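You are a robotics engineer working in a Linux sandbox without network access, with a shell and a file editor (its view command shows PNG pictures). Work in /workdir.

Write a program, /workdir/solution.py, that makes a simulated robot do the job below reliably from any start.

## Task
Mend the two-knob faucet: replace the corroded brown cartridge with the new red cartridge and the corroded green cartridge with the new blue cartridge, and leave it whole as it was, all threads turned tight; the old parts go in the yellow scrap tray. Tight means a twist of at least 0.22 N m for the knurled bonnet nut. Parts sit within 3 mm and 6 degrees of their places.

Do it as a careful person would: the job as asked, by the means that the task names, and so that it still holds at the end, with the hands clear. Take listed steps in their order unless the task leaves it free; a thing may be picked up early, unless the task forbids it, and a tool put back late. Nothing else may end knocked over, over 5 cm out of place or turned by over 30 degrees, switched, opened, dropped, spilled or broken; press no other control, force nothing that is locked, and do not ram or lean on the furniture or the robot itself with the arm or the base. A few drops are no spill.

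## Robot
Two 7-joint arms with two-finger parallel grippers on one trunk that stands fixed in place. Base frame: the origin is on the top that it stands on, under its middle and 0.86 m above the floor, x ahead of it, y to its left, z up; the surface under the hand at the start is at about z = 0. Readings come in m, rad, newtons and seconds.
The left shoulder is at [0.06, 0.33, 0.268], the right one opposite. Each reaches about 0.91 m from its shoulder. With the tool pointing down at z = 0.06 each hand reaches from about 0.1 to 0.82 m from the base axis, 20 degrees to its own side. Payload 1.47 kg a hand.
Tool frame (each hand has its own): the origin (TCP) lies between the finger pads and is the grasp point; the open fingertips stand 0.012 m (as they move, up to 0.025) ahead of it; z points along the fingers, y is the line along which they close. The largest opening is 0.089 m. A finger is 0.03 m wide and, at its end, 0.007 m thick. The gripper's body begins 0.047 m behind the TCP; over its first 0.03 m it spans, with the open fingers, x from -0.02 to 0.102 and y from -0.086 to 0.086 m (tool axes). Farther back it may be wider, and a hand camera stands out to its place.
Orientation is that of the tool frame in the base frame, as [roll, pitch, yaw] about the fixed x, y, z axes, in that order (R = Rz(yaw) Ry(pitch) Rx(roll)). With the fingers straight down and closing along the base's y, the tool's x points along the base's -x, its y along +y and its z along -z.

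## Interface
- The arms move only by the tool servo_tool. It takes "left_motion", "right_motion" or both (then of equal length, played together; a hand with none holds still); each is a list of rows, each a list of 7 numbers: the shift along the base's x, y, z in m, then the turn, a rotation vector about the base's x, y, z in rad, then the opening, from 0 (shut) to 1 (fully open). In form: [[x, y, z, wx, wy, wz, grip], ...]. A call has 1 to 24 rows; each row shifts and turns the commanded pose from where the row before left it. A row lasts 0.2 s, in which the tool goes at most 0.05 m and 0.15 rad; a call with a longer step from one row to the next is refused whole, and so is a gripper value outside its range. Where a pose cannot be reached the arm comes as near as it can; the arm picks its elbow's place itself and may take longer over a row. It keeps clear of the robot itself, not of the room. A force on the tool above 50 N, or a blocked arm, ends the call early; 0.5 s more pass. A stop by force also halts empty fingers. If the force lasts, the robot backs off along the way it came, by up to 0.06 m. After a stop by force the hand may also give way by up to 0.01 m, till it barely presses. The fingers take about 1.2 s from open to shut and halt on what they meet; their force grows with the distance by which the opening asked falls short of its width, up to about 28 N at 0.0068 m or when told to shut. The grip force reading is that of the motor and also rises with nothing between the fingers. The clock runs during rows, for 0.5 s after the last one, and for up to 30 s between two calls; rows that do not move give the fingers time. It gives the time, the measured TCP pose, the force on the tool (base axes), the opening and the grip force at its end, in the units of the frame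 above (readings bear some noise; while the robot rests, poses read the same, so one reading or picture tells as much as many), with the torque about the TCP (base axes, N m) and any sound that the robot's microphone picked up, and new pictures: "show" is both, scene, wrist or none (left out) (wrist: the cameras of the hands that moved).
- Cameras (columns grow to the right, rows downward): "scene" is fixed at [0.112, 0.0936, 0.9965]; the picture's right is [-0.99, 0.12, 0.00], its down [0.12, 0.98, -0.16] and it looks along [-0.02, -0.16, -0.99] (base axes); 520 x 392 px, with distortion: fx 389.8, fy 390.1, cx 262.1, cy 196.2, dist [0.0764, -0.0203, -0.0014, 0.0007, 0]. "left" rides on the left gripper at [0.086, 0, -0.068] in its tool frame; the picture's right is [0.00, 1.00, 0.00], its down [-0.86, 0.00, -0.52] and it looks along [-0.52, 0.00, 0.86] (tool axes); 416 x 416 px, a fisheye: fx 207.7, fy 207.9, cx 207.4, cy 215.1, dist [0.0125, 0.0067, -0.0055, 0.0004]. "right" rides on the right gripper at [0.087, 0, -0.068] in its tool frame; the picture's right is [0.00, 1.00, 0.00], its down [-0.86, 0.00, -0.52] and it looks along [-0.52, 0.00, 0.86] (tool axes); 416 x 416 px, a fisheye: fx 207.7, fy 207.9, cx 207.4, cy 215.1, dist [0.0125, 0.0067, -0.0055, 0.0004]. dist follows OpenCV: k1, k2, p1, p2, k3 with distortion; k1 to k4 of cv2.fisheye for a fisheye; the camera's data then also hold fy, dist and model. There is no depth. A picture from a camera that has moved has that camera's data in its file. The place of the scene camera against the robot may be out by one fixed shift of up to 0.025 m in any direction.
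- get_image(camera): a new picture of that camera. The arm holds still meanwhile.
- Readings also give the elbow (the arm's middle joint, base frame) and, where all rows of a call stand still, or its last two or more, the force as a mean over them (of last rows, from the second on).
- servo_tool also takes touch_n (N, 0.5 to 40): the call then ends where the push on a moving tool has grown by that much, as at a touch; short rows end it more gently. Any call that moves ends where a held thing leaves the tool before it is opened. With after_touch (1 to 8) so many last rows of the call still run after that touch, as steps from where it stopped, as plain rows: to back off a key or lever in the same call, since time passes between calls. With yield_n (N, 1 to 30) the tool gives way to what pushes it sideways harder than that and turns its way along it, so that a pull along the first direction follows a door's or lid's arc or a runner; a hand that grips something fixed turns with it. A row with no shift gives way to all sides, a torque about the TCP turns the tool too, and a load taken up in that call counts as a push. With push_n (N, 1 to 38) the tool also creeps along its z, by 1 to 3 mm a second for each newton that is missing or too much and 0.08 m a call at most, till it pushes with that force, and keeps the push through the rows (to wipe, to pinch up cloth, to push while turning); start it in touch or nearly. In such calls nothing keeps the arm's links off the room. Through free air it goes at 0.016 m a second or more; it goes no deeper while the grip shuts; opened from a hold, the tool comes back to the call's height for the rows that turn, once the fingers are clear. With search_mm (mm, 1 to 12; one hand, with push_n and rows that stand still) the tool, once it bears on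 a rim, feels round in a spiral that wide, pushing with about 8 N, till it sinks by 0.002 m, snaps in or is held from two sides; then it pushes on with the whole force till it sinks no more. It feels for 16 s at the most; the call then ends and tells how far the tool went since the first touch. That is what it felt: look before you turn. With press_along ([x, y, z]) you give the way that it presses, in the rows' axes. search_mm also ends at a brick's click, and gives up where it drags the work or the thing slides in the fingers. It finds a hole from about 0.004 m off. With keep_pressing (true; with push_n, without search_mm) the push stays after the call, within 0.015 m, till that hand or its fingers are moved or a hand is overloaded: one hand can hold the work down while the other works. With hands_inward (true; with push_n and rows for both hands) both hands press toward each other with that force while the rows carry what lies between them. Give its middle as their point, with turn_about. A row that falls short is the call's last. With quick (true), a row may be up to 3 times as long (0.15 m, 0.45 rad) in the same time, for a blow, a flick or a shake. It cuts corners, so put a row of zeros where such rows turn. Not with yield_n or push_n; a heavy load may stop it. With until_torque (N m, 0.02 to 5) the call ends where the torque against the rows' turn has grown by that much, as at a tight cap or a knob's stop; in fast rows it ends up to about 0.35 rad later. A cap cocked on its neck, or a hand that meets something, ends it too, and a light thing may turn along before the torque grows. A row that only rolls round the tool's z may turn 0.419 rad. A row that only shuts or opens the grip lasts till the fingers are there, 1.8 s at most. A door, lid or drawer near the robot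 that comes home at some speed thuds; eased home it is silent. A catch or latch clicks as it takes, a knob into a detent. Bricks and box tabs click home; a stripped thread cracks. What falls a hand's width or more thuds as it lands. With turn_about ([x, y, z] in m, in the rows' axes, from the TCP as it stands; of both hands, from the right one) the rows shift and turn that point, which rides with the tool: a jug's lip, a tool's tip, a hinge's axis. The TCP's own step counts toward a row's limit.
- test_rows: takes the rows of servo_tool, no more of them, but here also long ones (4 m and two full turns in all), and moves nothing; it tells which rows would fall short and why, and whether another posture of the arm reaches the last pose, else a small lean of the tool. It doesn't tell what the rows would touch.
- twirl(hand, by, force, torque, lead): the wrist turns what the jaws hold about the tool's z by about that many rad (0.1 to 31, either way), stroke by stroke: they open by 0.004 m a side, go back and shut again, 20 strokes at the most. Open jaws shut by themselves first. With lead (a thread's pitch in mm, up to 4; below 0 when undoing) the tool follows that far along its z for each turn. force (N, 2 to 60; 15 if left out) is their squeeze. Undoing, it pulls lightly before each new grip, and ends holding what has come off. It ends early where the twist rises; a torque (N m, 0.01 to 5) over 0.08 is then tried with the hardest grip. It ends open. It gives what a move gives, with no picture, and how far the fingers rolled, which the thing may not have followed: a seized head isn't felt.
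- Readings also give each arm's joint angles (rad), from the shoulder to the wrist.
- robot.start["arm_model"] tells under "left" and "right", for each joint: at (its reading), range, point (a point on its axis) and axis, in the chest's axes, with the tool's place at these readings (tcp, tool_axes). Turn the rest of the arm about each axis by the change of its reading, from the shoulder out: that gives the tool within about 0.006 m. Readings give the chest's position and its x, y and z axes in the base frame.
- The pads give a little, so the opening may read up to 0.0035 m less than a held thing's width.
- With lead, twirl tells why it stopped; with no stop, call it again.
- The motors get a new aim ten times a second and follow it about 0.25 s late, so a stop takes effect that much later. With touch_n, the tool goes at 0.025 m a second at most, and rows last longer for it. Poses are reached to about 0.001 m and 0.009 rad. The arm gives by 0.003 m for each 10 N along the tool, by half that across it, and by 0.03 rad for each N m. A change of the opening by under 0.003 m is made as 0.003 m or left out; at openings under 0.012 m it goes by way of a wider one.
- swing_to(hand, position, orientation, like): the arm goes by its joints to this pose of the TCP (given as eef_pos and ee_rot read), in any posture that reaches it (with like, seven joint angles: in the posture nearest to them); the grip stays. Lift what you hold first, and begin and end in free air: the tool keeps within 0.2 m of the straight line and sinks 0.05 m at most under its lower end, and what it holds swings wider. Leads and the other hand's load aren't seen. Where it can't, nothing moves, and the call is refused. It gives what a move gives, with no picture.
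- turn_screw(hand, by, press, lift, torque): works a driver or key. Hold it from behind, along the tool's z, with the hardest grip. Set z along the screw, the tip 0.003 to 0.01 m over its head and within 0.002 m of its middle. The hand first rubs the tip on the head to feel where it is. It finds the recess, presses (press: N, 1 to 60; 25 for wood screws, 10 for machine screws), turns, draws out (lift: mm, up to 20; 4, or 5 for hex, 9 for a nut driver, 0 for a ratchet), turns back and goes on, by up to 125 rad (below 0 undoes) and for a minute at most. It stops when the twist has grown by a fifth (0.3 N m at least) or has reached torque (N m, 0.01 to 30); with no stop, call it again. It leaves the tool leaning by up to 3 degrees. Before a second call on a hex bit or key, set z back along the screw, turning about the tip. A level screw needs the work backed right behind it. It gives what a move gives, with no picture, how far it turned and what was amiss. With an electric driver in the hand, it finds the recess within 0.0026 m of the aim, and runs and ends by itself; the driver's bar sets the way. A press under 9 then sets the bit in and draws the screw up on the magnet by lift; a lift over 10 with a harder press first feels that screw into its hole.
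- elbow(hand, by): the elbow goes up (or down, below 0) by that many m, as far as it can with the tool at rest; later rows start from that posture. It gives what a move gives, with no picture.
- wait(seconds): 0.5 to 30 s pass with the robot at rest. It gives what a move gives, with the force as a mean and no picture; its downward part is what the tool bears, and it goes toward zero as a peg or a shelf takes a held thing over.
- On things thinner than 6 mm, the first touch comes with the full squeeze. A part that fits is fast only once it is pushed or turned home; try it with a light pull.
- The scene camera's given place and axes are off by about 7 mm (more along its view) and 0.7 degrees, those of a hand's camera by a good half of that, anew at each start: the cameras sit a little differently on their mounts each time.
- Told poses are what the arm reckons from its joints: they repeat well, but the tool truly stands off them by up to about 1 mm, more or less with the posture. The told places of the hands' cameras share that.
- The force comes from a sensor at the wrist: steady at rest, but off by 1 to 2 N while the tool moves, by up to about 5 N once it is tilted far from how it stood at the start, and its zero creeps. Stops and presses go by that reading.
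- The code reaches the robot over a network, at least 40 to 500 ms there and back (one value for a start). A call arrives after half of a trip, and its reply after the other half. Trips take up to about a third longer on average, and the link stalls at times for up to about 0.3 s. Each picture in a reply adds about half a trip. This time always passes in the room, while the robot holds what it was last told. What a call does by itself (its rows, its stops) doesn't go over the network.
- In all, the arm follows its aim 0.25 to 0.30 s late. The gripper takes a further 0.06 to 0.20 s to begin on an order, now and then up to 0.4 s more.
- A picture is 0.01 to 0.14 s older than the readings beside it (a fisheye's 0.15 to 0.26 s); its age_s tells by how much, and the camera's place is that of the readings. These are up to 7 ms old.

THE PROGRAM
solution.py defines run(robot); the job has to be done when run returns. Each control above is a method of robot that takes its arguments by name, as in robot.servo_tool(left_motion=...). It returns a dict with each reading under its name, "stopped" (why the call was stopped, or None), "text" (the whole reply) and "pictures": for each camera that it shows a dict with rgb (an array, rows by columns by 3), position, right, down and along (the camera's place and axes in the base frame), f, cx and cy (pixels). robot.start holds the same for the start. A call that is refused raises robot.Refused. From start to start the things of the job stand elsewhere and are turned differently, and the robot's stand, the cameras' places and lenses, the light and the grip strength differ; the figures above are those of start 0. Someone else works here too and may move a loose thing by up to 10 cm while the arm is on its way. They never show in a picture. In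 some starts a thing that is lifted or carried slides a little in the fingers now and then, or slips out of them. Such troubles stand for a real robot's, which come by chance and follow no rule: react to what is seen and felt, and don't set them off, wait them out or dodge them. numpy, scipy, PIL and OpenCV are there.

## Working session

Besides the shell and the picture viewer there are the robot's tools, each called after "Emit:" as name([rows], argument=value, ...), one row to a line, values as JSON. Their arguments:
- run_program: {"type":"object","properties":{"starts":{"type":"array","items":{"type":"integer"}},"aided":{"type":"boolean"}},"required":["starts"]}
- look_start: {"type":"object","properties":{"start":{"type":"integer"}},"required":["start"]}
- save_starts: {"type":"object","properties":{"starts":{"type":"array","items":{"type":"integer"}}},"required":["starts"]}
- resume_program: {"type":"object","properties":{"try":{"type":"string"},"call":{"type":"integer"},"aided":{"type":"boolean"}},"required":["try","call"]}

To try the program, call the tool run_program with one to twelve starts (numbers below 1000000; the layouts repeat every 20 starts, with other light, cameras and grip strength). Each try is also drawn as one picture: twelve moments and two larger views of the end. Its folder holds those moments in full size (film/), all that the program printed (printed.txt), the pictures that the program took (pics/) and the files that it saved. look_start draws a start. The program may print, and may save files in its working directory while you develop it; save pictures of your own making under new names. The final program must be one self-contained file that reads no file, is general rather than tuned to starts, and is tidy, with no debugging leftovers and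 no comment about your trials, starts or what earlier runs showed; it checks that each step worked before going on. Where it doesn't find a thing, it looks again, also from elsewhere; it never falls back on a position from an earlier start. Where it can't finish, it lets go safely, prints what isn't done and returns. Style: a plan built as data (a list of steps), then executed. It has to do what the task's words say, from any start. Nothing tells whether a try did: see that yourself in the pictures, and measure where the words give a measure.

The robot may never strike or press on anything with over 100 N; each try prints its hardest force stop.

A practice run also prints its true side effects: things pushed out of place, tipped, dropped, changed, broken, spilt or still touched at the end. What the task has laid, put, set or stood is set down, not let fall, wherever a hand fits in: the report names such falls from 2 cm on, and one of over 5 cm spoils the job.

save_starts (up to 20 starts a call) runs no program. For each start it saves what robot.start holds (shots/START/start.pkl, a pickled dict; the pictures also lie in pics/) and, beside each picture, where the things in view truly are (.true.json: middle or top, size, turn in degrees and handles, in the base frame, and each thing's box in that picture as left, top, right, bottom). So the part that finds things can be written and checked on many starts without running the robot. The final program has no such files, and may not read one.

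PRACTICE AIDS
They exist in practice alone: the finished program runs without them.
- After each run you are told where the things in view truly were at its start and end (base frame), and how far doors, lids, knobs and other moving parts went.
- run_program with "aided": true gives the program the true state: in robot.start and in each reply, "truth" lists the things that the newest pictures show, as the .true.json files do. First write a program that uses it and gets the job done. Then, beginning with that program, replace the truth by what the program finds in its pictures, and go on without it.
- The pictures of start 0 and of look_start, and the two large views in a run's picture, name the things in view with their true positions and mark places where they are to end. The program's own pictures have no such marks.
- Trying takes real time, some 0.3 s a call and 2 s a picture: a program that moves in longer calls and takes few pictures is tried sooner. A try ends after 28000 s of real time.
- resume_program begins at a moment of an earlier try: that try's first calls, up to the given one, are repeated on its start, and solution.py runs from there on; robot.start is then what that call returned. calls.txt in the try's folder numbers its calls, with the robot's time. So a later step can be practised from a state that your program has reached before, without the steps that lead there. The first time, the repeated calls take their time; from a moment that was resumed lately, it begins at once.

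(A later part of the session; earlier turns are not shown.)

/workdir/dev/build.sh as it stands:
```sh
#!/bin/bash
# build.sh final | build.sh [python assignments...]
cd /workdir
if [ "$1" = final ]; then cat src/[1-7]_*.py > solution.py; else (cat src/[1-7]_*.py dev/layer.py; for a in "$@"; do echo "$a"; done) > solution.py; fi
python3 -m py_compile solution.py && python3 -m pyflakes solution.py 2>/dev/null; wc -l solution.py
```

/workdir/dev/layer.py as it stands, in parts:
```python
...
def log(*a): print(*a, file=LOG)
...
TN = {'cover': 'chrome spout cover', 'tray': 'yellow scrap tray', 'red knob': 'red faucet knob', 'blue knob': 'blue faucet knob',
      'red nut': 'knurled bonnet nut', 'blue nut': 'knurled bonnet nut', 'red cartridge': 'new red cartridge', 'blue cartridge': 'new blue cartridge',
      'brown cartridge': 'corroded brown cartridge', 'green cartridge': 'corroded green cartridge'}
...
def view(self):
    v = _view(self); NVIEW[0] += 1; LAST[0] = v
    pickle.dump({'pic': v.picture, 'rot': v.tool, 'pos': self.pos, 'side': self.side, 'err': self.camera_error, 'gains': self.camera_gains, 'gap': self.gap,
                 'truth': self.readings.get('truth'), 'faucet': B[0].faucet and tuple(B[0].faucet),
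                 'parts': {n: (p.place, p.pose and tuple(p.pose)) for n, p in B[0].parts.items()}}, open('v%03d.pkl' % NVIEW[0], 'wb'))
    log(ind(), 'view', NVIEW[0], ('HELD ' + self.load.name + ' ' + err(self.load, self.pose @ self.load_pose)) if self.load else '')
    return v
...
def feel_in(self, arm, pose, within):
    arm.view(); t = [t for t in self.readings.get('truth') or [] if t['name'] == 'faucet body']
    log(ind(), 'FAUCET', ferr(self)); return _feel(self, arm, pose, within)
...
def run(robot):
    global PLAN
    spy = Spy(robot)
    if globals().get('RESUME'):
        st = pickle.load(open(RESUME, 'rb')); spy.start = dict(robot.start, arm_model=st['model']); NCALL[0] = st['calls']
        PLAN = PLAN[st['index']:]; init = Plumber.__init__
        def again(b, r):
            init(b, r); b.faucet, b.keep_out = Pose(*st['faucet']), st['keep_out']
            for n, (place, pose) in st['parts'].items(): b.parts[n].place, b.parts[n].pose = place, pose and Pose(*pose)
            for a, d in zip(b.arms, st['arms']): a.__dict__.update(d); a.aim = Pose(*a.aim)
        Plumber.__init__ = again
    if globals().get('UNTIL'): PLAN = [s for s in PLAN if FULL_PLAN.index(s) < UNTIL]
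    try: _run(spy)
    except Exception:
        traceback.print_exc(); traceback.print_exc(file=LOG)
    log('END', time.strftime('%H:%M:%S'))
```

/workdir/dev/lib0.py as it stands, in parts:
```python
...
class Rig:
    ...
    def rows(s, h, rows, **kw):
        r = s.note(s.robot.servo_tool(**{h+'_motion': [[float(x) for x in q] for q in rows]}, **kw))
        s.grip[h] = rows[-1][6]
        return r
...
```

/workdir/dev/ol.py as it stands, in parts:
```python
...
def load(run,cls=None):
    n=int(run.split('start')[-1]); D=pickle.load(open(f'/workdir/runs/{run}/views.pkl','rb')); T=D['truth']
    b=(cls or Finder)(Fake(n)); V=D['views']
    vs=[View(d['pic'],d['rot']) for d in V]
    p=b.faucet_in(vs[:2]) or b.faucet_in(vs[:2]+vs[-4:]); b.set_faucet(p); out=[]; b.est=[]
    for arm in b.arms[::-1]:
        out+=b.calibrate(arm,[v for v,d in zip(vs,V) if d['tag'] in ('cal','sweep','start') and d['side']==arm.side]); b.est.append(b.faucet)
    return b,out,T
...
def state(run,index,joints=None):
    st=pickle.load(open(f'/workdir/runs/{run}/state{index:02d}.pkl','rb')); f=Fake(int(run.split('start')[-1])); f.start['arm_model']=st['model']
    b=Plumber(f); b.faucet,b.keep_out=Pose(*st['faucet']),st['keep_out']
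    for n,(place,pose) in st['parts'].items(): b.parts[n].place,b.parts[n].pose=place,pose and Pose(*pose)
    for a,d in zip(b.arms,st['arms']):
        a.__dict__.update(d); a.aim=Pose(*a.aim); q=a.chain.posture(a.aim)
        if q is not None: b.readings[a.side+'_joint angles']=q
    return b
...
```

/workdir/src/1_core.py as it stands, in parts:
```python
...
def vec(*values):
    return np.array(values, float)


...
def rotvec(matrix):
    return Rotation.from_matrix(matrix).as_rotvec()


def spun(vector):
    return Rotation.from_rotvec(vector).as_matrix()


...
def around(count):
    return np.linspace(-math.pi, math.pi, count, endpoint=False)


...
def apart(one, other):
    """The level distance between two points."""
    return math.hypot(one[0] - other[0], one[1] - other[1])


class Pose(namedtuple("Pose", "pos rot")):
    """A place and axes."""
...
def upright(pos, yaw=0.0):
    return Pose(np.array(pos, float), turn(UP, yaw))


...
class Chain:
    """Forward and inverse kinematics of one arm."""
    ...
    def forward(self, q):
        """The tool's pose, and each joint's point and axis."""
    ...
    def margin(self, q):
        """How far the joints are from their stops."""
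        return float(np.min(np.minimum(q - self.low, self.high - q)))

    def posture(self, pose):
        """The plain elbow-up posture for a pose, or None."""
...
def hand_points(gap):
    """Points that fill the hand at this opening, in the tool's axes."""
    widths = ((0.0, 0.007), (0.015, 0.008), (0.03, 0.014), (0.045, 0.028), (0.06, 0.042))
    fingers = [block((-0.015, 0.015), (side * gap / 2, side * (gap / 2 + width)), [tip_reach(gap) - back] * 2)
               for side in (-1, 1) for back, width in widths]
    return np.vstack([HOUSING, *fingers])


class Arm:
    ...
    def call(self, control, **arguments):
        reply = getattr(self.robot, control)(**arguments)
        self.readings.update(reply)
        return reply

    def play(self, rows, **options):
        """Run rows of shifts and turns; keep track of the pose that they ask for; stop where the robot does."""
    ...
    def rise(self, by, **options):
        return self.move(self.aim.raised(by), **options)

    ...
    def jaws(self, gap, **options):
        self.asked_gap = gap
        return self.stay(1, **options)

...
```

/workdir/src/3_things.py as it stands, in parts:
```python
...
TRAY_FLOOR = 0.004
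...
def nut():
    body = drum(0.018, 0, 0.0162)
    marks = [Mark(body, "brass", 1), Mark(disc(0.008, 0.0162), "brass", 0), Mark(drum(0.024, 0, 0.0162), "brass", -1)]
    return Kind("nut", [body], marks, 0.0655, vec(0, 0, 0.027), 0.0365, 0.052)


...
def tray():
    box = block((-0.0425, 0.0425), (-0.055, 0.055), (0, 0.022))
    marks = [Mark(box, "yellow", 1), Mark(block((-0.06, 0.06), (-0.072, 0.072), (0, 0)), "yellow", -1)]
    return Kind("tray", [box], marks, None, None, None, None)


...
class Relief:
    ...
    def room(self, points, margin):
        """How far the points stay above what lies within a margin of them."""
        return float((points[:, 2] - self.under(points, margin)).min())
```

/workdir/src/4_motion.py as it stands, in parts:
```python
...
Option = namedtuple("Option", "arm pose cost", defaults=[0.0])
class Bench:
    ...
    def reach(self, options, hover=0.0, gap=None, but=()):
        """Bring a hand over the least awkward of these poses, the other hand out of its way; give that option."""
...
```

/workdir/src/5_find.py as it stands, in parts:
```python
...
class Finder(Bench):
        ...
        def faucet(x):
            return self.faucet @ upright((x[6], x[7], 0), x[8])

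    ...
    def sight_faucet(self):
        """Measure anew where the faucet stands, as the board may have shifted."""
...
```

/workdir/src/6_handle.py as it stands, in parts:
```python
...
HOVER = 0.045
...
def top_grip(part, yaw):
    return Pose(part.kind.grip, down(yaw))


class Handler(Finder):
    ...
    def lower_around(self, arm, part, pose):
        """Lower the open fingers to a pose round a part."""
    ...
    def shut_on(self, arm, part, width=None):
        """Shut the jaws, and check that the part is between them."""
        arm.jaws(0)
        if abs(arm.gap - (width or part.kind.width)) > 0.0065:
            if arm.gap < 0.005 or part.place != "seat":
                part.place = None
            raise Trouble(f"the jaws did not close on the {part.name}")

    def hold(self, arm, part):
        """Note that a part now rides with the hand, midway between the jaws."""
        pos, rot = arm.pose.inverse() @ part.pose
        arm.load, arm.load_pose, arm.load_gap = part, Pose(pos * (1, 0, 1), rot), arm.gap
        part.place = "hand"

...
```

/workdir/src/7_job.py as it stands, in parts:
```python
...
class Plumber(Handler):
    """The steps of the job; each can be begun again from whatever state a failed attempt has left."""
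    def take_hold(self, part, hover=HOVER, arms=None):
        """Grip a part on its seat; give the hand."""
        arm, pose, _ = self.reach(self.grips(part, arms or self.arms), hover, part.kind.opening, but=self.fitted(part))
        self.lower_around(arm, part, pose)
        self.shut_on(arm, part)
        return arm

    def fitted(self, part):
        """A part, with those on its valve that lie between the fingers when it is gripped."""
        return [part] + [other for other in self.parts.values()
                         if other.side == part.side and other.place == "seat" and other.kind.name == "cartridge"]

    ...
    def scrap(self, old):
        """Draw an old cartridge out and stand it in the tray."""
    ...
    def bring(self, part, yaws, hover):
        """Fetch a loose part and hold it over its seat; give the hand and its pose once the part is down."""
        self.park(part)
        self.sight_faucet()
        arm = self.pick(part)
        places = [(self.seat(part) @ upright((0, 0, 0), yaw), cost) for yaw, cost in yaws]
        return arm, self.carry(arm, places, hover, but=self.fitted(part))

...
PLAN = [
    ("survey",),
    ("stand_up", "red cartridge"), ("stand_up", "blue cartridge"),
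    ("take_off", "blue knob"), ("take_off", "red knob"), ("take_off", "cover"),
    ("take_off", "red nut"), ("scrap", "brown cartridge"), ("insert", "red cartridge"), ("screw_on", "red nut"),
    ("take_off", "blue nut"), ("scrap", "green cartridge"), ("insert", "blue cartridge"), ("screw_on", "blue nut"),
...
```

```bash
cd /workdir && python3 - <<'E'
s=open('dev/layer.py').read()
s=s.replace("    if globals().get('UNTIL')","    if globals().get('STEPS'): PLAN = STEPS\n    if globals().get('UNTIL')")
open('dev/layer.py','w').write(s)
E
cat > dev/e.py <<'E'
def tr(self, name):
    self.arms[0].call('get_image', camera='scene')
    return [(t['name'][:9], t['centre'], t.get('tilt'), t.get('yaw')) for t in self.readings['truth'] if t['name'] in (name, 'faucet body')]
def steps(self, arm, dz, n, lim=36, **o):
    for i in range(n):
        arm.rise(dz, **o)
        if abs(arm.force[2]) > lim: break
def exp(self, old, new):
    self.sight_faucet()
    arm = self.take_hold(old); self.hold(arm, old)
    steps(self, arm, 0.003, 12); arm.view(); log(tr(self, TN[old.name]))
    self.scrap(old)
    arm, pose = self.bring(new, [(yaw, 0) for yaw in around(12)], 0.04)
    self.feel_in(arm, pose, 0.023)
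    steps(self, arm, -0.003, 14); arm.view(); log(tr(self, TN[new.name]))
    steps(self, arm, 0.003, 18, lim=50); arm.view(); log(tr(self, TN[new.name]))
Plumber.exp = exp
E
dev/build.sh "RESUME='/workdir/runs/025_start41/state11.pkl'" "$(cat dev/e.py)" "STEPS=[('exp','green cartridge','blue cartridge')]" ATTEMPTS=1; grep ===== runs/025_start41/log.txt runs/025_start40/log.txt | cut -c1-110
```

```text
1549 solution.py
runs/025_start41/log.txt:===== ('survey',) calls 0 t 0.0 real 20:22:50
runs/025_start41/log.txt:===== ('stand_up', 'red cartridge') calls 150 t 193.3 real 20:27:22
runs/025_start41/log.txt:===== ('stand_up', 'blue cartridge') calls 150 t 193.3 real 20:27:22
runs/025_start41/log.txt:===== ('take_off', 'blue knob') calls 175 t 224.0 real 20:28:07
runs/025_start41/log.txt:===== ('take_off', 'red knob') calls 214 t 281.0 real 20:29:35
runs/025_start41/log.txt:===== ('take_off', 'cover') calls 256 t 348.7 real 20:31:40
runs/025_start41/log.txt:===== ('take_off', 'red nut') calls 276 t 383.9 real 20:32:39
runs/025_start41/log.txt:===== ('scrap', 'brown cartridge') calls 348 t 495.2 real 20:36:15
runs/025_start41/log.txt:===== ('insert', 'red cartridge') calls 374 t 524.3 real 20:37:02
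runs/025_start41/log.txt:===== ('screw_on', 'red nut') calls 410 t 568.1 real 20:38:22
runs/025_start41/log.txt:===== ('take_off', 'blue nut') calls 560 t 782.1 real 20:43:22
runs/025_start41/log.txt:===== ('scrap', 'green cartridge') calls 614 t 855.5 real 20:45:23
runs/025_start41/log.txt:===== ('insert', 'blue cartridge') calls 649 t 881.8 real 20:46:03
runs/025_start41/log.txt:===== ('park', 'blue cartridge') calls 802 t 1054.7 real 20:50:10
runs/025_start40/log.txt:===== ('survey',) calls 0 t 0.0 real 20:23:18
runs/025_start40/log.txt:===== ('stand_up', 'red cartridge') calls 142 t 175.9 real 20:27:29
runs/025_start40/log.txt:===== ('stand_up', 'blue cartridge') calls 240 t 316.8 real 20:30:30
runs/025_start40/log.txt:===== ('take_off', 'blue knob') calls 240 t 316.8 real 20:30:30
runs/025_start40/log.txt:===== ('take_off', 'red knob') calls 282 t 383.9 real 20:32:29
runs/025_start40/log.txt:===== ('take_off', 'cover') calls 323 t 454.4 real 20:34:37
runs/025_start40/log.txt:===== ('take_off', 'red nut') calls 340 t 477.1 real 20:35:16
runs/025_start40/log.txt:===== ('scrap', 'brown cartridge') calls 394 t 552.2 real 20:37:46
runs/025_start40/log.txt:===== ('insert', 'red cartridge') calls 420 t 586.6 real 20:38:33
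runs/025_start40/log.txt:===== ('screw_on', 'red nut') calls 527 t 712.4 real 20:41:51
runs/025_start40/log.txt:===== ('take_off', 'blue nut') calls 597 t 809.9 real 20:44:50
runs/025_start40/log.txt:===== ('scrap', 'green cartridge') calls 655 t 891.9 real 20:47:05
runs/025_start40/log.txt:===== ('insert', 'blue cartridge') calls 683 t 928.4 real 20:47:49
runs/025_start40/log.txt:===== ('screw_on', 'blue nut') calls 721 t 974.2 real 20:48:59
runs/025_start40/log.txt:===== ('fit_cover', 'cover') calls 794 t 1090.4 real 20:52:37
runs/025_start40/log.txt:===== ('fit_knob', 'red knob') calls 826 t 1137.0 real 20:53:38
runs/025_start40/log.txt:===== ('fit_knob', 'blue knob') calls 864 t 1193.7 real 20:55:01
runs/025_start40/log.txt:===== ('check_scrap', 'brown cartridge') calls 907 t 1256.9 real 20:56:27
```

Emit:
resume_program(try="025_start41", call=614, aided=true)

```text
start 41: the program ran to its end; ended at 953 s after 127 calls; force stops 0; side effects: fc new cold is still touched; picture: runs/026_start41/film.png
truly, at the start (base frame, m): new red cartridge middle [0.185, -0.2, 0.03], turned -44.0 degrees; new blue cartridge middle [0.147, -0.135, 0.01], turned 90.0 degrees; chrome spout cover middle [0.301, 0.07, 0.096], turned -90.0 degrees; red faucet knob middle [0.335, 0.121, 0.106], turned -90.0 degrees; blue faucet knob middle [0.335, 0.019, 0.106], turned -90.0 degrees; scrap top [0.345, 0.278, 0.016], turned -90.0 degrees; yellow scrap tray middle [0.345, 0.278, 0.023], turned -90.0 degrees; shaker start key middle [0.46, 0.115, 0.035], slid to -0.0 (shut 0.0, open 0.003); shaker cradle middle [0.505, 0.098, 0.049], turned to -0.0 degrees (shut 0.0, open 8.0); faucet body middle [0.335, 0.07, 0.045], turned -90.0 degrees; battery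 charger middle [0.543, 0.25, 0.024], turned -90.0 degrees; brush washer key middle [0.46, -0.07, 0.038], slid to -0.0 (shut 0.0, open 0.003); nail lamp timer key middle [0.498, 0.488, 0.086], slid to -0.0 (shut 0.0, open 0.003); polish shaker middle [0.498, 0.09, 0.03], turned -90.0 degrees; rechargeable battery middle [0.536, 0.054, 0.058], turned 0.0 degrees; faucet repair board middle [0.295, 0.07, 0.02], turned -90.0 degrees
truly, at the end (base frame, m): new red cartridge middle [0.333, 0.117, 0.082], turned -45.0 degrees; new blue cartridge middle [0.333, 0.022, 0.12], turned -88.0 degrees; chrome spout cover middle [0.31, -0.225, 0.052], turned -180.0 degrees; knurled bonnet nut middle [0.334, 0.117, 0.075], turned 121.0 degrees; knurled bonnet nut middle [0.232, 0.236, 0.021], turned 22.0 degrees; red faucet knob middle [0.23, 0.147, 0.028], turned -60.0 degrees; blue faucet knob middle [0.338, -0.105, 0.028], turned -90.0 degrees; corroded brown cartridge middle [0.356, 0.247, 0.046], turned -60.0 degrees; corroded green cartridge middle [0.357, 0.296, 0.046], turned 176.0 degrees; scrap top [0.345, 0.273, 0.016], turned -90.0 degrees; faucet body middle [0.333, 0.066, 0.045], turned -90.0 degrees; faucet repair board middle [0.294, 0.066, 0.02], turned -90.0 degrees; brush washer key middle [0.46, -0.07, 0.038], slid to -0.0 (shut 0.0, open 0.003); shaker start key middle [0.46, 0.115, 0.035], slid to -0.0 (shut 0.0, open 0.003); shaker cradle middle [0.505, 0.098, 0.049], turned to -0.0 degrees (shut 0.0, open 8.0); polish shaker middle [0.498, 0.09, 0.03], turned -90.0 degrees
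truly, parts that move: shaker start key slides from 0 (shut) to 3 (open) mm: -0 at the start, -0 to -0 on the way, -0 at the end; shaker cradle turns from 0 (shut) to 8 (open) degrees: -0 at the start, -0 to -0 on the way, -0 at the end; brush washer key slides from 0 (shut) to 3 (open) mm: -0 at the start, -0 to -0 on the way, -0 at the end; nail lamp timer key slides from 0 (shut) to 3 (open) mm: -0 at the start, -0 to -0 on the way, -0 at the end; flosser switch turns from 0 (shut) to 50 (open) degrees: -0 at the start, -0 to -0 on the way, -0 at the end; charger switch turns from 0 (shut) to 50 (open) degrees: -0 at the start, -0 to -0 on the way, -0 at the end
The faucet is mended.
```

```bash
cd /workdir && W=170 dev/L 026_start41 | grep -E " 1 \[|\('|HELD|TOUCH|FAUCET" | sed 's/^ *//' | cut -d' ' -f1,5- | sed -n '6,100p'
```

```text
#630 [0.3358 0.0241 0.107] j7 -2.38 F [-0.3, 0.4, -0.4] Tz 0.01 g 0.0308 
#631 [0.3367 0.024 0.1066] j7 -2.37 F [-0.2, 0.3, -0.5] Tz 0.01 g 0.0308 
#632 [0.3371 0.0233 0.1067] j7 -2.37 F [-0.5, -2.3, -0.1] Tz 0.0 g 0.0149 
#633 [0.3361 0.0237 0.1078] j7 -2.36 F [0.5, -0.1, -7.3] Tz -0.03 g 0.0149 
#634 [0.3359 0.0248 0.1113] j7 -2.36 F [0.2, 2.4, -7.6] Tz 0.02 g 0.0149 
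#635 [0.3363 0.0249 0.1134] j7 -2.37 F [0.0, 4.4, -9.3] Tz -0.01 g 0.0149 
#636 [0.3357 0.0244 0.1148] j7 -2.36 F [-0.3, 4.6, -12.6] Tz -0.01 g 0.0149 
#637 [0.3373 0.0229 0.121] j7 -2.35 F [0.5, -0.3, -4.8] Tz -0.04 g 0.0149 
#638 [0.3365 0.0235 0.1229] j7 -2.34 F [1.6, 0.0, -7.0] Tz 0.03 g 0.0149 
#639 [0.3365 0.0241 0.1265] j7 -2.33 F [0.2, 1.9, -6.2] Tz 0.02 g 0.0149 
#640 [0.3363 0.024 0.1279] j7 -2.33 F [0.9, 4.3, -9.6] Tz 0.01 g 0.0149 
#641 [0.3364 0.024 0.1345] j7 -2.32 F [-0.4, 0.5, -0.6] Tz 0.01 g 0.0149 
#642 [0.3367 0.0233 0.1371] j7 -2.31 F [-0.2, 0.3, -0.7] Tz 0.01 g 0.0149 
#643 [0.3367 0.0241 0.1403] j7 -2.31 F [-0.2, 0.4, -0.7] Tz 0.01 g 0.0149 
#644 [0.3368 0.024 0.1434] j7 -2.30 F [0.0, 0.5, -1.0] Tz 0.01 g 0.0149 
view cartridge [0.336 0.024 0.118] tilt 0 ERR [1.9 0.7 -0.9] tt 1 ty -89.0
[('corroded 0.119], 1, -89.0), ('faucet bo', [0.334, 0.072, 0.045], 0, -90.0)]
#672 [0.3557 0.3082 0.1514] j7 -0.52 F [-0.3, 0.3, -1.1] Tz 0.02 g 0.0149 
view cartridge [0.355 0.309 0.126] tilt 0 ERR [0.1 -0.2 1.2] tt 1 ty -180.0
#676 {'touch_n': 2.5} [0.3575 0.3017 0.072] j7 -0.59 F [-0.2, 0.3, 0.1] Tz 0.0 g 0.0149 TOUCH 
#677 [0.3575 0.3017 0.0719] j7 -0.59 F [-0.2, 0.6, -0.5] Tz 0.0 g 0.0308 
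#691 [0.2303 -0.0049 0.1125] j7 -1.93 F [-0.4, 0.1, -0.3] Tz 0.01 g 0.0308 
#692 [0.2316 -0.0048 0.1127] j7 -1.94 F [-0.4, 0.4, -0.4] Tz 0.0 g 0.0308 
#694 [0.2318 -0.0054 0.0671] j7 -2.04 F [-0.4, 0.4, -0.4] Tz 0.02 g 0.0308 
#695 [0.2316 -0.0056 0.0684] j7 -2.03 F [-0.3, 0.3, -0.6] Tz 0.02 g 0.0308 
#696 [0.2316 -0.0056 0.0684] j7 -2.03 F [-0.3, 0.6, -0.4] Tz 0.01 g 0.0152 
view cartridge [0.335 0.023 0.123] tilt 0 ERR [0.7 0.7 -0.4] tt 2 ty -90.0
FAUCET ] yaw 0.000 ERR [1.1 1.7] ty -90.0
#702 [0.3353 0.0227 0.1475] j7 -2.27 F [-0.5, 0.4, -0.7] Tz 0.01 g 0.0152 
#703 [0.3356 0.0227 0.1477] j7 -2.27 F [-0.5, 0.5, -0.7] Tz 0.01 g 0.0152 
#704 {'touch_n': 2.5} [0.3353 0.0221 0.1283] j7 -2.30 F [0.0, 1.6, -0.8] Tz 0.02 g 0.0152 TOUCH 
#705 [0.3354 0.0221 0.1283] j7 -2.30 F [-1.5, -1.0, 4.4] Tz 0.01 g 0.0152 
#706 [0.3355 0.0224 0.1271] j7 -2.31 F [-2.2, -2.1, 8.8] Tz 0.01 g 0.0152 
#707 [0.3356 0.023 0.1254] j7 -2.31 F [-2.9, -2.4, 12.1] Tz 0.0 g 0.0152 
#708 [0.3359 0.0231 0.1253] j7 -2.31 F [-4.2, -5.0, 18.3] Tz 0.01 g 0.0152 
#709 [0.3366 0.0233 0.1193] j7 -2.32 F [-1.6, -3.3, 13.2] Tz 0.02 g 0.0152 
#710 [0.3367 0.0233 0.1193] j7 -2.33 F [-2.9, -5.0, 18.5] Tz 0.02 g 0.0152 
#711 [0.3373 0.0233 0.1183] j7 -2.33 F [-3.5, -6.8, 23.0] Tz 0.02 g 0.0152 
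#712 [0.3378 0.0232 0.1169] j7 -2.33 F [-4.1, -8.1, 26.0] Tz 0.03 g 0.0152 
#713 [0.338 0.0229 0.114] j7 -2.34 F [-4.0, -8.9, 26.0] Tz 0.04 g 0.0152 
#714 [0.3378 0.0227 0.1124] j7 -2.34 F [-5.6, -11.7, 29.9] Tz 0.05 g 0.0149 
#715 [0.3374 0.0227 0.1076] j7 -2.35 F [-5.1, -10.0, 26.2] Tz 0.05 g 0.0149 
#716 [0.3371 0.0227 0.1054] j7 -2.36 F [-6.7, -11.3, 29.5] Tz 0.06 g 0.0149 
#717 [0.3372 0.0228 0.1053] j7 -2.36 F [-9.0, -13.9, 36.8] Tz 0.04 g 0.0149 
view cartridge [0.337 0.023 0.079] tilt 0 ERR [2. 1.4 -4.2] tt 4 ty -89.0
[('new 0.022, 0.083], 4, -89.0), ('faucet bo', [0.334, 0.073, 0.045], 0, -90.0)]
#721 [0.3371 0.0229 0.1052] j7 -2.36 F [-6.8, -8.9, 28.7] Tz 0.0 g 0.0149 
#722 [0.3371 0.0229 0.1052] j7 -2.36 F [-3.9, -6.2, 21.3] Tz 0.0 g 0.0149 
#723 [0.3371 0.0229 0.1052] j7 -2.36 F [-1.5, -3.3, 13.8] Tz 0.0 g 0.0149 
#724 [0.3371 0.0229 0.1052] j7 -2.36 F [0.8, -0.1, 6.7] Tz 0.0 g 0.0149 
#725 [0.337 0.0228 0.1052] j7 -2.36 F [3.0, 1.0, 0.1] Tz 0.05 g 0.0149 
#726 [0.3367 0.0228 0.1055] j7 -2.35 F [4.2, 3.0, -6.0] Tz -0.02 g 0.0149 
#727 [0.3351 0.022 0.107] j7 -2.34 F [2.6, 3.2, -7.2] Tz -0.05 g 0.0149 
#728 [0.335 0.0222 0.1096] j7 -2.34 F [2.8, 4.4, -10.3] Tz 0.04 g 0.0149 
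#729 [0.3343 0.0228 0.1123] j7 -2.33 F [1.6, 5.5, -11.3] Tz -0.02 g 0.0149 
#730 [0.3337 0.0221 0.1135] j7 -2.33 F [0.7, 4.9, -13.0] Tz -0.02 g 0.0149 
#731 [0.3334 0.0195 0.115] j7 -2.33 F [-0.4, -0.1, -17.6] Tz 0.08 g 0.0149 
#732 [0.334 0.0211 0.1193] j7 -2.31 F [-0.1, -0.4, -17.7] Tz 0.04 g 0.0152 
#733 [0.3338 0.0214 0.1224] j7 -2.31 F [-0.9, 1.7, -18.6] Tz 0.06 g 0.0152 
#734 [0.3339 0.021 0.125] j7 -2.31 F [-0.7, 1.7, -18.4] Tz 0.05 g 0.0152 
#735 [0.3347 0.021 0.1333] j7 -2.29 F [-0.1, 1.2, -17.3] Tz 0.08 g 0.0152 
#736 [0.3351 0.0203 0.1368] j7 -2.28 F [0.7, -1.8, -16.9] Tz -0.01 g 0.0152 
#737 [0.3342 0.0208 0.1394] j7 -2.28 F [0.1, -1.6, -16.9] Tz 0.03 g 0.0152 
#738 [0.335 0.0225 0.144] j7 -2.28 F [-0.4, 0.2, -0.3] Tz 0.02 g 0.0152 
view cartridge [0.335 0.023 0.117] tilt 0 ERR [2.1 0.7 -3.3] tt 1 ty -88.0
[('new 0.022, 0.12], 1, -88.0), ('faucet bo', [0.333, 0.066, 0.045], 0, -90.0)]
```

```bash
cd /workdir && cat > dev/e.py <<'E'
def exp(self, nut):
    D=[]
    self.sight_faucet()
    for arm, yaw in ((self.arms[0], 0.0), (self.arms[0], -1.5), (self.arms[1], 1.5)):
        a, pose, _ = self.reach([Option(arm, nut.pose @ top_grip(nut, yaw))], HOVER, nut.kind.opening, but=self.fitted(nut))
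        self.lower_around(arm, nut, pose); self.shut_on(arm, nut)
        rec = lambda: D.append(dict(side=arm.side, aim=tuple(arm.aim), pose=tuple(arm.pose), F=arm.force, T=arm.torque, q=arm.joints))
        rec()
        for d in ((0,0,-.005,0,0,0),(0,0,-.005,0,0,0),(0.002,0,0,0,0,0),(-0.004,0,0,0,0,0),(0.002,0.002,0,0,0,0),(0,-0.004,0,0,0,0),(0,0.002,0,0.03,0,0),(0,0,0,-0.06,0,0),(0,0,0,0.03,0.03,0),(0,0,0,0,-0.06,0),(0,0,0.005,0,0.03,0),(0,0,0.005,0,0,0),(0,0,0.003,0,0,0),(0,0,-0.003,0,0,0)):
            aim = Pose(arm.aim.pos + d[:3], spun(vec(*d[3:])) @ arm.aim.rot)
            arm.play([vec(*d), np.zeros(6), np.zeros(6)]); arm.aim = aim; rec()
        arm.jaws(nut.kind.opening); rec(); arm.rise(0.06, step=0.02)
    pickle.dump((D, self.readings['arm_model'], self.readings['chest position']), open('D.pkl', 'wb'))
Plumber.exp = exp
E
dev/build.sh "RESUME='/workdir/runs/025_start41/state11.pkl'" "$(cat dev/e.py)" "STEPS=[('exp','red nut')]" ATTEMPTS=1
```

```text
1546 solution.py
```

Emit:
resume_program(try="025_start41", call=614, aided=true)

```text
start 41: the program ran to its end; ended at 955 s after 81 calls; force stops 0; side effects: none; picture: runs/027_start41/film.png
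truly, at the start (base frame, m): new red cartridge middle [0.185, -0.2, 0.03], turned -44.0 degrees; new blue cartridge middle [0.147, -0.135, 0.01], turned 90.0 degrees; chrome spout cover middle [0.301, 0.07, 0.096], turned -90.0 degrees; red faucet knob middle [0.335, 0.121, 0.106], turned -90.0 degrees; blue faucet knob middle [0.335, 0.019, 0.106], turned -90.0 degrees; scrap top [0.345, 0.278, 0.016], turned -90.0 degrees; yellow scrap tray middle [0.345, 0.278, 0.023], turned -90.0 degrees; shaker start key middle [0.46, 0.115, 0.035], slid to -0.0 (shut 0.0, open 0.003); shaker cradle middle [0.505, 0.098, 0.049], turned to -0.0 degrees (shut 0.0, open 8.0); faucet body middle [0.335, 0.07, 0.045], turned -90.0 degrees; battery charger middle [0.543, 0.25, 0.024], turned -90.0 degrees; brush washer key middle [0.46, -0.07, 0.038], slid to -0.0 (shut 0.0, open 0.003); nail lamp timer key middle [0.498, 0.488, 0.086], slid to -0.0 (shut 0.0, open 0.003); polish shaker middle [0.498, 0.09, 0.03], turned -90.0 degrees; rechargeable battery middle [0.536, 0.054, 0.058], turned 0.0 degrees; faucet repair board middle [0.295, 0.07, 0.02], turned -90.0 degrees
truly, at the end (base frame, m): new blue cartridge middle [0.232, -0.006, 0.042], turned -90.0 degrees; chrome spout cover middle [0.31, -0.225, 0.052], turned -180.0 degrees; knurled bonnet nut middle [0.231, 0.243, 0.021], turned 23.0 degrees; red faucet knob middle [0.23, 0.154, 0.028], turned -60.0 degrees; blue faucet knob middle [0.34, -0.097, 0.028], turned -90.0 degrees; corroded brown cartridge middle [0.355, 0.255, 0.046], turned -60.0 degrees; corroded green cartridge middle [0.335, 0.023, 0.082], turned -90.0 degrees; scrap top [0.344, 0.282, 0.016], turned -90.0 degrees; faucet body middle [0.335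, 0.074, 0.045], turned -90.0 degrees; faucet repair board middle [0.295, 0.074, 0.02], turned -90.0 degrees; shaker start key middle [0.46, 0.115, 0.035], slid to -0.0 (shut 0.0, open 0.003); shaker cradle middle [0.505, 0.098, 0.049], turned to -0.0 degrees (shut 0.0, open 8.0); yellow scrap tray middle [0.344, 0.282, 0.023], turned -90.0 degrees; polish shaker middle [0.498, 0.09, 0.03], turned -90.0 degrees; rechargeable battery middle [0.536, 0.054, 0.058], turned 0.0 degrees; flosser wand middle [0.471, -0.44, 0.126], turned -90.0 degrees
truly, parts that move: shaker start key slides from 0 (shut) to 3 (open) mm: -0 at the start, -0 to -0 on the way, -0 at the end; shaker cradle turns from 0 (shut) to 8 (open) degrees: -0 at the start, -0 to -0 on the way, -0 at the end; brush washer key slides from 0 (shut) to 3 (open) mm: -0 at the start, -0 to -0 on the way, -0 at the end; nail lamp timer key slides from 0 (shut) to 3 (open) mm: -0 at the start, -0 to -0 on the way, -0 at the end; flosser switch turns from 0 (shut) to 50 (open) degrees: -0 at the start, -0 to -0 on the way, -0 at the end
The faucet is mended.
```

```bash
cd /workdir && cat > /tmp/a.py <<'E'
exec(open('/workdir/dev/ol.py').read())
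from scipy.optimize import nnls
D,model,chest=pickle.load(open('runs/027_start41/D.pkl','rb'))
ch={s:Chain(model[s],np.array(chest)) for s in model}
A=[];y=[];rows=[]
for i,d in enumerate(D):
    if i%16==0: z=D[i+15]
    aim,pose=Pose(*d['aim']),Pose(*d['pose'])
    e=np.concatenate([pose.pos-aim.pos,rotvec(pose.rot@aim.rot.T)]); W=np.concatenate([d['F']-z['F'],d['T']-z['T']])
    now,pts,ax=ch[d['side']].forward(d['q']); J=np.vstack([np.cross(ax,now.pos-pts).T,ax.T])
    w=vec(1,1,1,.15,.15,.15)
    M=J*(J.T@W); A.append(M*w[:,None]); y.append(e*w); rows.append((e,W,M,J))
c,r=nnls(np.vstack(A),np.concatenate(y)); print(c,1/c,r/np.sqrt(len(y)*6))
for i,(e,W,M,J) in enumerate(rows):
    if i<16 or i>=32: print(np.round(W,2),np.round(e*1000,1),np.round((e-M@c)*1000,1))
J=rows[0][3]; C=J@np.diag(c)@J.T; print(C*1000); print(np.linalg.inv(C))
E
python3 /tmp/a.py
```

```text
[0.     0.0035 0.0018 0.     0.0102 0.0051 0.0084] [     inf 286.3604 542.2773      inf  97.5837 197.7917 118.5732] 0.0012056152362634309
[ 0.1   0.2   0.2  -0.05  0.03 -0.01] [-0.5 -0.5  0.3  1.6  2.  -2.8] [-0.5 -0.5  0.2  1.3  2.  -2.7]
[-3.5  -4.7  10.5  -0.15  0.06  0.  ] [-0.5 -0.5  5.3  0.4  4.  -2.8] [-0.6 -1.3  0.2 -8.   1.5 -2.6]
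[-5.7  -8.1  18.6  -0.2   0.14  0.05] [ 0.  -0.4  9.6  1.6  5.  -1.8] [ -0.4  -2.    0.4 -14.1   1.3  -1.7]
[-8.2  -8.9  18.1  -0.14  0.19  0.05] [-1.7 -0.3  8.4  1.5  9.   0.2] [ -0.3  -2.   -0.  -12.5   1.   -0.2]
[-1.7  -5.7  15.   -0.16  0.16  0.12] [ 2.2 -0.4  8.4  3.6  4.   0.2] [  0.1  -1.6   0.2 -10.5   5.5   0.1]
[ -4.7  -10.3   17.5   -0.21   0.12   0.1 ] [ 0.3 -2.2  8.3  0.6  5.  -1.8] [-1.  -2.3  0.2 -9.2  3.4 -3.3]
[-2.4  -2.4  14.   -0.16  0.14  0.05] [0.3 1.7 8.2 5.6 3.  0.2] [ -0.7  -0.9   0.  -12.7   2.4   1.7]
[-3.7  -6.1  16.   -0.38  0.04  0.11] [ 0.4 -0.5  8.  -9.4  3.2  2.2] [ -0.7  -1.8  -0.  -22.9   2.6   0.9]
[-3.1  -5.7  14.5  -0.03  0.11  0.06] [0.7 0.2 7.2 7.4 2.8 2.2] [-0.5 -1.2 -0.6 -6.5  2.   2.8]
[-2.2  -5.2  12.5  -0.09  0.02  0.08] [ 1.2 -0.3  6.4  3.3  2.   2.6] [-0.3 -1.3 -0.5 -8.   2.8  2.4]
[-2.   -4.7  11.9  -0.06  0.12  0.11] [0.6 0.2 6.3 2.8 5.  5.8] [-0.7 -0.9  0.1 -8.3  5.2  5.6]
[ 2.3  -0.6   2.3   0.08 -0.1   0.13] [ 0.9  0.1  1.3  3.6 -4.   1.7] [-1.3  0.1 -0.6  0.4  1.2  0.8]
[ 5.4   4.   -2.1   0.21 -0.2   0.11] [ 0.6 -0.1 -3.6  5.6 -5.9 -0.2] [-2.4 -0.8 -4.5  0.7  2.7  0.2]
[ 4.6   3.2  -4.3   0.31 -0.19  0.09] [ 0.  -0.9 -5.9  5.6 -3.9 -0.3] [-2.2 -1.  -5.2  4.9  2.9 -0.1]
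[ 3.5   1.3   0.    0.16 -0.1   0.11] [ 0.1 -0.7 -3.2  1.6  0.  -1.3] [-2.2 -0.9 -4.4 -1.8  6.1 -1.5]
[0. 0. 0. 0. 0. 0.] [-0.2  0.1 -0.3  1.6  0.  -1.3] [-0.2  0.1 -0.3  1.6  0.  -1.3]
[-2.2  -0.1   0.    0.03  0.08 -0.01] [-0.6  0.4 -0.1  3.  -0.8 -3.8] [ 0.5  0.3  0.6  1.7 -5.  -3.8]
[-8.9   3.3  13.7   0.07  0.2  -0.01] [-0.5  0.4  4.8  3.  -0.8 -3.8] [-0.1  0.1  2.8  1.5  0.6 -4.1]
[-13.6    7.    26.2    0.12   0.39  -0.05] [-0.3  0.3  9.5  3.2  3.4 -5.8] [-0.9 -0.3  4.8  1.6 11.1 -5.7]
[-14.2    3.    18.4    0.01   0.31  -0.02] [-2.4 -0.3  5.8  5.4  6.2 -6.8] [-0.8 -0.4  3.7  3.4  4.3 -7.8]
[-4.8   4.4  14.8   0.1   0.3  -0.09] [ 1.5 -0.4  5.8  5.1  1.3 -5.8] [ 0.1 -0.8  2.5  4.7  9.5 -4.6]
[-9.4  -0.9  15.3   0.08  0.28  0.02] [-0.5 -2.3  5.8  4.1  1.3 -5.8] [-0.3 -1.5  3.2  5.8  5.  -7.6]
[-7.5   9.4  17.5   0.08  0.21 -0.1 ] [-0.4  1.6  5.8  5.1  1.3 -3.8] [-1.3  0.1  2.5  1.3  7.4 -1.6]
[-9.6   2.4  16.1  -0.13  0.23  0.04] [-0.4 -0.8  5.7 -7.  -1.  -5.8] [-0.4 -0.6  3.  -6.5  2.6 -8.3]
[-9.4   3.9  16.3   0.2   0.26  0.  ] [-0.4 -0.1  5.4 11.   0.6 -6.8] [-0.3 -0.3  2.8  9.7  3.7 -6.6]
[-7.    4.1  13.2  -0.1  -0.02 -0.04] [ 0.  -0.3  4.8 -0.7 -9.3 -6.3] [-0.5 -0.5  2.2 -1.3 -4.3 -5.9]
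[-7.5   3.1  13.4  -0.04  0.59  0.03] [-0.6 -0.3  4.5  1.3 17.3 -6.3] [-0.2 -0.6  2.7  0.7 17.7 -8.7]
[-1.   -0.1  -0.1   0.03 -0.14  0.  ] [-0.5 -0.3 -0.5  1.4 -8.7 -6.3] [-0.2 -0.3 -0.4  1.  -9.3 -5.8]
[ 0.6  -3.4  -3.3   0.23 -0.04  0.04] [-1.2 -0.1 -3.8  8.9 -2.2 -6.3] [-0.6  0.4 -3.   9.3 -4.2 -6.3]
[ 0.4  -4.6  -4.8   0.24 -0.03  0.01] [-1.5 -0.3 -4.8  8.9 -2.2 -8.3] [-0.4  0.4 -3.4  9.2 -6.2 -7.9]
[-1.5  -1.4  -1.    0.13  0.1  -0.18] [ -0.5  -0.1  -2.4   3.   -0.6 -11.3] [ 0.6 -0.  -1.5  1.2 -4.3 -8.2]
[0. 0. 0. 0. 0. 0.] [ 0.7 -0.1  0.   2.9 -1.8 -3.3] [ 0.7 -0.1  0.   2.9 -1.8 -3.3]
[[ 0.6913 -0.1653  0.176   0.06   -1.6016 -0.1711]
 [-0.1653  0.4518  0.2491  1.7318  0.1962 -0.3126]
 [ 0.176   0.2491  0.6765  1.7125 -0.2304 -0.2562]
 [ 0.06    1.7318  1.7125  8.969   0.8256 -3.845 ]
 [-1.6016  0.1962 -0.2304  0.8256  5.9119 -2.6153]
 [-0.1711 -0.3126 -0.2562 -3.845  -2.6153 14.1923]]
[[ 6.3307e+18  9.8390e+18  1.2679e+18 -2.3442e+18  1.7682e+18  6.6124e+15]
 [ 9.8390e+18  1.5292e+19  1.9705e+18 -3.6433e+18  2.7480e+18  1.0277e+16]
 [ 1.2679e+18  1.9705e+18  2.5392e+17 -4.6948e+17  3.5412e+17  1.3243e+15]
 [-2.3442e+18 -3.6433e+18 -4.6948e+17  8.6802e+17 -6.5473e+17 -2.4485e+15]
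 [ 1.7682e+18  2.7480e+18  3.5412e+17 -6.5473e+17  4.9385e+17  1.8468e+15]
 [ 6.6124e+15  1.0277e+16  1.3243e+15 -2.4485e+15  1.8468e+15  6.9065e+12]]/tmp/a.py:13: RuntimeWarning: divide by zero encountered in divide
  c,r=nnls(np.vstack(A),np.concatenate(y)); print(c,1/c,r/np.sqrt(len(y)*6))
```

```bash
cd /workdir && cat > /tmp/a.py <<'E'
exec(open('/workdir/dev/ol.py').read())
for run in ('025_start42','025_start43'):
    b=state(run,11); tray=b.parts['tray']; old=b.parts['green cartridge']; old.place='hand'
    print(run,b.faucet.pos,[(n,p.place,np.round(p.pose.pos,3)) for n,p in b.parts.items() if p.place in('bench','tray')])
    others = [part.pose.pos for part in b.parts.values() if part.place == "tray"]
    relief=b.relief([tray]); hand=hand_points(0.031)
    for x in (-0.012,0.012):
        for y in (-0.027,0.027):
            spot=tray.pose((x,y,TRAY_FLOOR))
            for arm in b.arms:
                r=[]
                for yaw in around(12):
                    p=upright(spot)@top_grip(old,yaw); q=arm.chain.posture(p)
                    r.append('%s%s'%('c' if relief.room(p(hand),0.0025)<0.001 else '.', 'n' if q is None else 'm' if arm.chain.margin(q)<0.1 else '.'))
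                print(np.round(spot,3),round(apart(spot,others[0]),3),arm.side,r)
E
python3 /tmp/a.py
```

```text
025_start42 [0.2849 0.0725 0.    ] [('cover', 'bench', array([ 0.277, -0.263,  0.   ])), ('tray', 'bench', array([0.257, 0.22 , 0.012])), ('red knob', 'bench', array([ 0.179, -0.01 ,  0.012])), ('brown cartridge', 'tray', array([0.282, 0.205, 0.016])), ('blue knob', 'bench', array([ 0.286, -0.1  ,  0.012])), ('blue nut', 'bench', array([ 0.228, -0.097,  0.012])), ('blue cartridge', 'bench', array([ 0.13 , -0.162,  0.   ]))]
[0.232 0.235 0.016] 0.059 right ['..', '..', '..', '..', '..', '..', '..', '..', '..', '..', '..', '..']
[0.232 0.235 0.016] 0.059 left ['.n', '.n', '.n', '.n', '.n', '.n', '.n', '.n', '.n', '.n', '.n', '.n']
[0.286 0.228 0.016] 0.024 right ['c.', 'c.', '..', '..', 'c.', 'c.', 'c.', 'c.', '.m', '..', 'c.', 'c.']
[0.286 0.228 0.016] 0.024 left ['c.', 'c.', '..', '..', 'c.', 'cm', 'c.', 'c.', '..', '..', 'c.', 'c.']
[0.229 0.211 0.016] 0.054 right ['..', '..', '..', '..', '..', '..', '..', '..', '..', '..', '..', '..']
[0.229 0.211 0.016] 0.054 left ['.n', '.n', '.n', '.n', '.n', '.n', '.n', '.n', '.n', '.n', '.n', '.n']
[0.282 0.204 0.016] 0.0 right ['..', '..', '..', '..', '..', '..', '..', '..', '.m', '..', '..', '..']
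[0.282 0.204 0.016] 0.0 left ['..', '..', '..', '..', '..', '.n', '..', '..', '..', '..', '..', '..']Traceback (most recent call last):
  File "/tmp/a.py", line 3, in <module>
    b=state(run,11); tray=b.parts['tray']; old=b.parts['green cartridge']; old.place='hand'
  File "<string>", line 36, in state
  File "/workdir/src/4_motion.py", line 15, in __init__
    parts = [Part("cover", cover(), 0, "seat"), Part("tray", tray())]
                                                             ~~~~^^
TypeError: 'Part' object is not callable
```

```bash
cd /workdir && W=190 dev/L 025_start56 "screw_on', 'red" | grep -vE "^ *#[0-9]+ . t[0-9]+ [0-9]+ \[" | head -90
```

```text
===== ('screw_on', 'red nut') calls 405 t 561.0 real 20:38:22
> screw_on red nut
  > bring red nut 
    > park red nut
    > sight_faucet 
       view 53 
       view 54 
    < sight_faucet [0.2852 0.0725 0. ] yaw 0.006 ERR [-0.8 1.5] ty -90.0
    > pick red nut
      > confirm left red nut
         view 55 
      < confirm (True, 'q 0.71', '[0.305 -0.136 0.021] tilt 0 ERR [-2.3 2.6 -0.5] tt 0 ty -43.0')
      > lower_around left red nut 
         #420 l t577 1 {'touch_n': 5} [0.3037 -0.1361 0.0389] j7 -0.99 F [0.5, 0.5, 0.5] Tz 0.01 g 0.0524 
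   view 56 HELD red nut [0.285 0.124 0.137] tilt 0 ERR [2.1 -1.4 -0.3] tt 0 ty -176.0
   FAUCET [0.2852 0.0725 0. ] yaw 0.006 ERR [-0.8 1.5] ty -90.0
  > feel_in left 
     #432 l t592 2 {'touch_n': 2.5} [0.2856 0.1231 0.107] j7 2.28 F [0.3, 0.3, -0.1] Tz -0.01 g 0.0372 TOUCH 
     #433 l t600 3 {'push_n': 8, 'search_mm': 3} [0.2823 0.1228 0.1042] j7 2.28 F [0.3, 0.5, 0.0] Tz 0.0 g 0.0359 it sank and bears again, or is held from two sides ['the left tool went sinc
     #434 l t607 3 {'push_n': 8, 'search_mm': 3} [0.2828 0.1236 0.1037] j7 2.27 F [1.6, -0.5, 0.8] Tz 0.0 g 0.0359 it sank and bears again, or is held from two sides ['the left tool went sin
     #435 l t615 3 {'push_n': 8, 'search_mm': 3} [0.2845 0.124 0.1038] j7 2.24 F [-0.6, -0.6, 1.4] Tz -0.01 g 0.0359 it sank and bears again, or is held from two sides ['the left tool went s
     TROUBLE the red nut does not go onto its seat
   TROUBLE the red nut does not go onto its seat
> back_off 
   #437 l t618 8 {'yield_n': 1.5} [0.2855 0.1246 0.134] j7 2.26 F [-0.2, 0.3, 0.0] Tz -0.02 g 0.0359 
> screw_on red nut
  > bring red nut 
    > park red nut
      > set_down left bench
         #445 l t634 1 {'touch_n': 2.5} [0.3179 -0.1463 0.0443] j7 -2.35 F [-0.2, 0.4, 1.0] Tz 0.0 g 0.0355 TOUCH 
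      > confirm left red nut
         view 57 
      < confirm (True, 'q 0.83', '[0.318 -0.146 0.021] tilt 0 ERR [-0.6 2.3 -0.5] tt 0 ty -144.0')
    > sight_faucet 
       view 58 
       view 59 
    < sight_faucet [0.2854 0.0725 0. ] yaw 0.004 ERR [0.4 1.5] ty -89.0
    > pick red nut
      > confirm left red nut
         view 60 
      < confirm (True, 'q 0.86', '[0.318 -0.145 0.021] tilt 0 ERR [-0.8 2.7 -0.5] tt 0 ty -144.0')
      > lower_around left red nut 
         #465 l t653 1 {'touch_n': 5} [0.3179 -0.145 0.0381] j7 -2.39 F [0.1, 0.0, 0.6] Tz 0.02 g 0.0521 
   view 61 HELD red nut [0.285 0.123 0.136] tilt 0 ERR [-0.3 2.1 4.3] tt 1 ty 124.0
   FAUCET [0.2854 0.0725 0. ] yaw 0.004 ERR [0.4 1.5] ty -89.0
  > feel_in left 
     #478 l t669 2 {'touch_n': 2.5} [0.2847 0.1244 0.1021] j7 2.51 F [-0.1, -0.2, 1.3] Tz 0.0 g 0.0355 TOUCH 
     #479 l t687 3 {'push_n': 8, 'search_mm': 3} [0.2856 0.1287 0.1017] j7 2.53 F [-9.6, -15.3, 5.8] Tz -0.03 g 0.0355 ['the left tool went since the first touch: [0.0008, 0.0045, -0.0005]']
     #480 l t703 3 {'push_n': 8, 'search_mm': 3} [0.283 0.132 0.1009] j7 2.58 F [-1.8, 2.3, 15.3] Tz -0.03 g 0.0355 ['the left tool went since the first touch: [-0.0027, 0.0031, -0.0007]']
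     #481 l t709 3 {'push_n': 8, 'search_mm': 3} [0.2831 0.1322 0.1008] j7 2.60 F [-0.1, -0.5, 0.3] Tz 0.01 g 0.0355 it sank and bears again, or is held from two sides ['the left tool went s
     TROUBLE the red nut does not go onto its seat
   TROUBLE the red nut does not go onto its seat
> back_off 
   #483 l t712 8 {'yield_n': 1.5} [0.2838 0.1307 0.1315] j7 2.61 F [-0.1, 0.3, -0.2] Tz 0.0 g 0.0355 
> screw_on red nut
  > bring red nut 
    > park red nut
      > set_down left bench
         #490 l t721 1 {'touch_n': 2.5} [0.318 -0.1461 0.0426] j7 1.88 F [-0.8, 0.4, 1.3] Tz 0.0 g 0.0355 TOUCH 
      > confirm left red nut
         view 62 
      < confirm (True, 'q 0.80', '[0.316 -0.148 0.021] tilt 0 ERR [-0.1 1.1 -0.5] tt 0 ty 96.0')
    > sight_faucet 
       view 63 
       view 64 
    < sight_faucet [0.2837 0.0802 0. ] yaw 0.015 ERR [-0.3 1.2] ty -89.0
    > pick red nut
      > confirm left red nut
         view 65 
      < confirm (False, 'q -0.92', '[0.316 -0.148 0.021] tilt 0 ERR [87.9 -11.9 -0.5] tt 0 ty 100.0')
      > locate red nut
         view 66 
         view 67 
         view 68 
        > ranked red nut 
        < ranked [('0.53', '[0.291 0.015 0.053] tilt 0 ERR [ 5.6 -13.3 -21.5] tt 0 ty -89.0'), ('0.45', '[0.23 -0.137 0.021] tilt 0 ERR [2.2 -1. -0.5] ttilt 0 tyaw 100.0')]
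         view 69 
         view 70 
         view 71 
        > ranked red nut 
        < ranked [('0.48', '[0.229 -0.136 0.021] tilt 0 ERR [0.7 -0.1 -0.5] tt 0 ty 100.0')]
         view 72 
         view 73 
         #548 l t802 elbow 1 {'hand': 'left', 'by': 0.10025334321806162} [0.3291 0.439 0.2998] j7 -1.84 F [0.3, 0.0, -0.1] Tz 0.01 g 0.0521 
         view 74 
        > ranked red nut 
        < ranked [('0.75', '[0.228 -0.135 0.021] tilt 0 ERR [0. 0.8 -0.5] tt 0 ty 100.0'), ('0.34', '[0.281 0.013 0.053] tilt 0 ERR [-3.8 -14.7 -21.5] ttilt 0 tyaw -89.0')]
      < locate [0.228 -0.135 0.021] tilt 0 ERR [0. 0.8 -0.5] tt 0 ty 100.0
       TROUBLE no hand finds a way there
     TROUBLE no hand finds a way there
```

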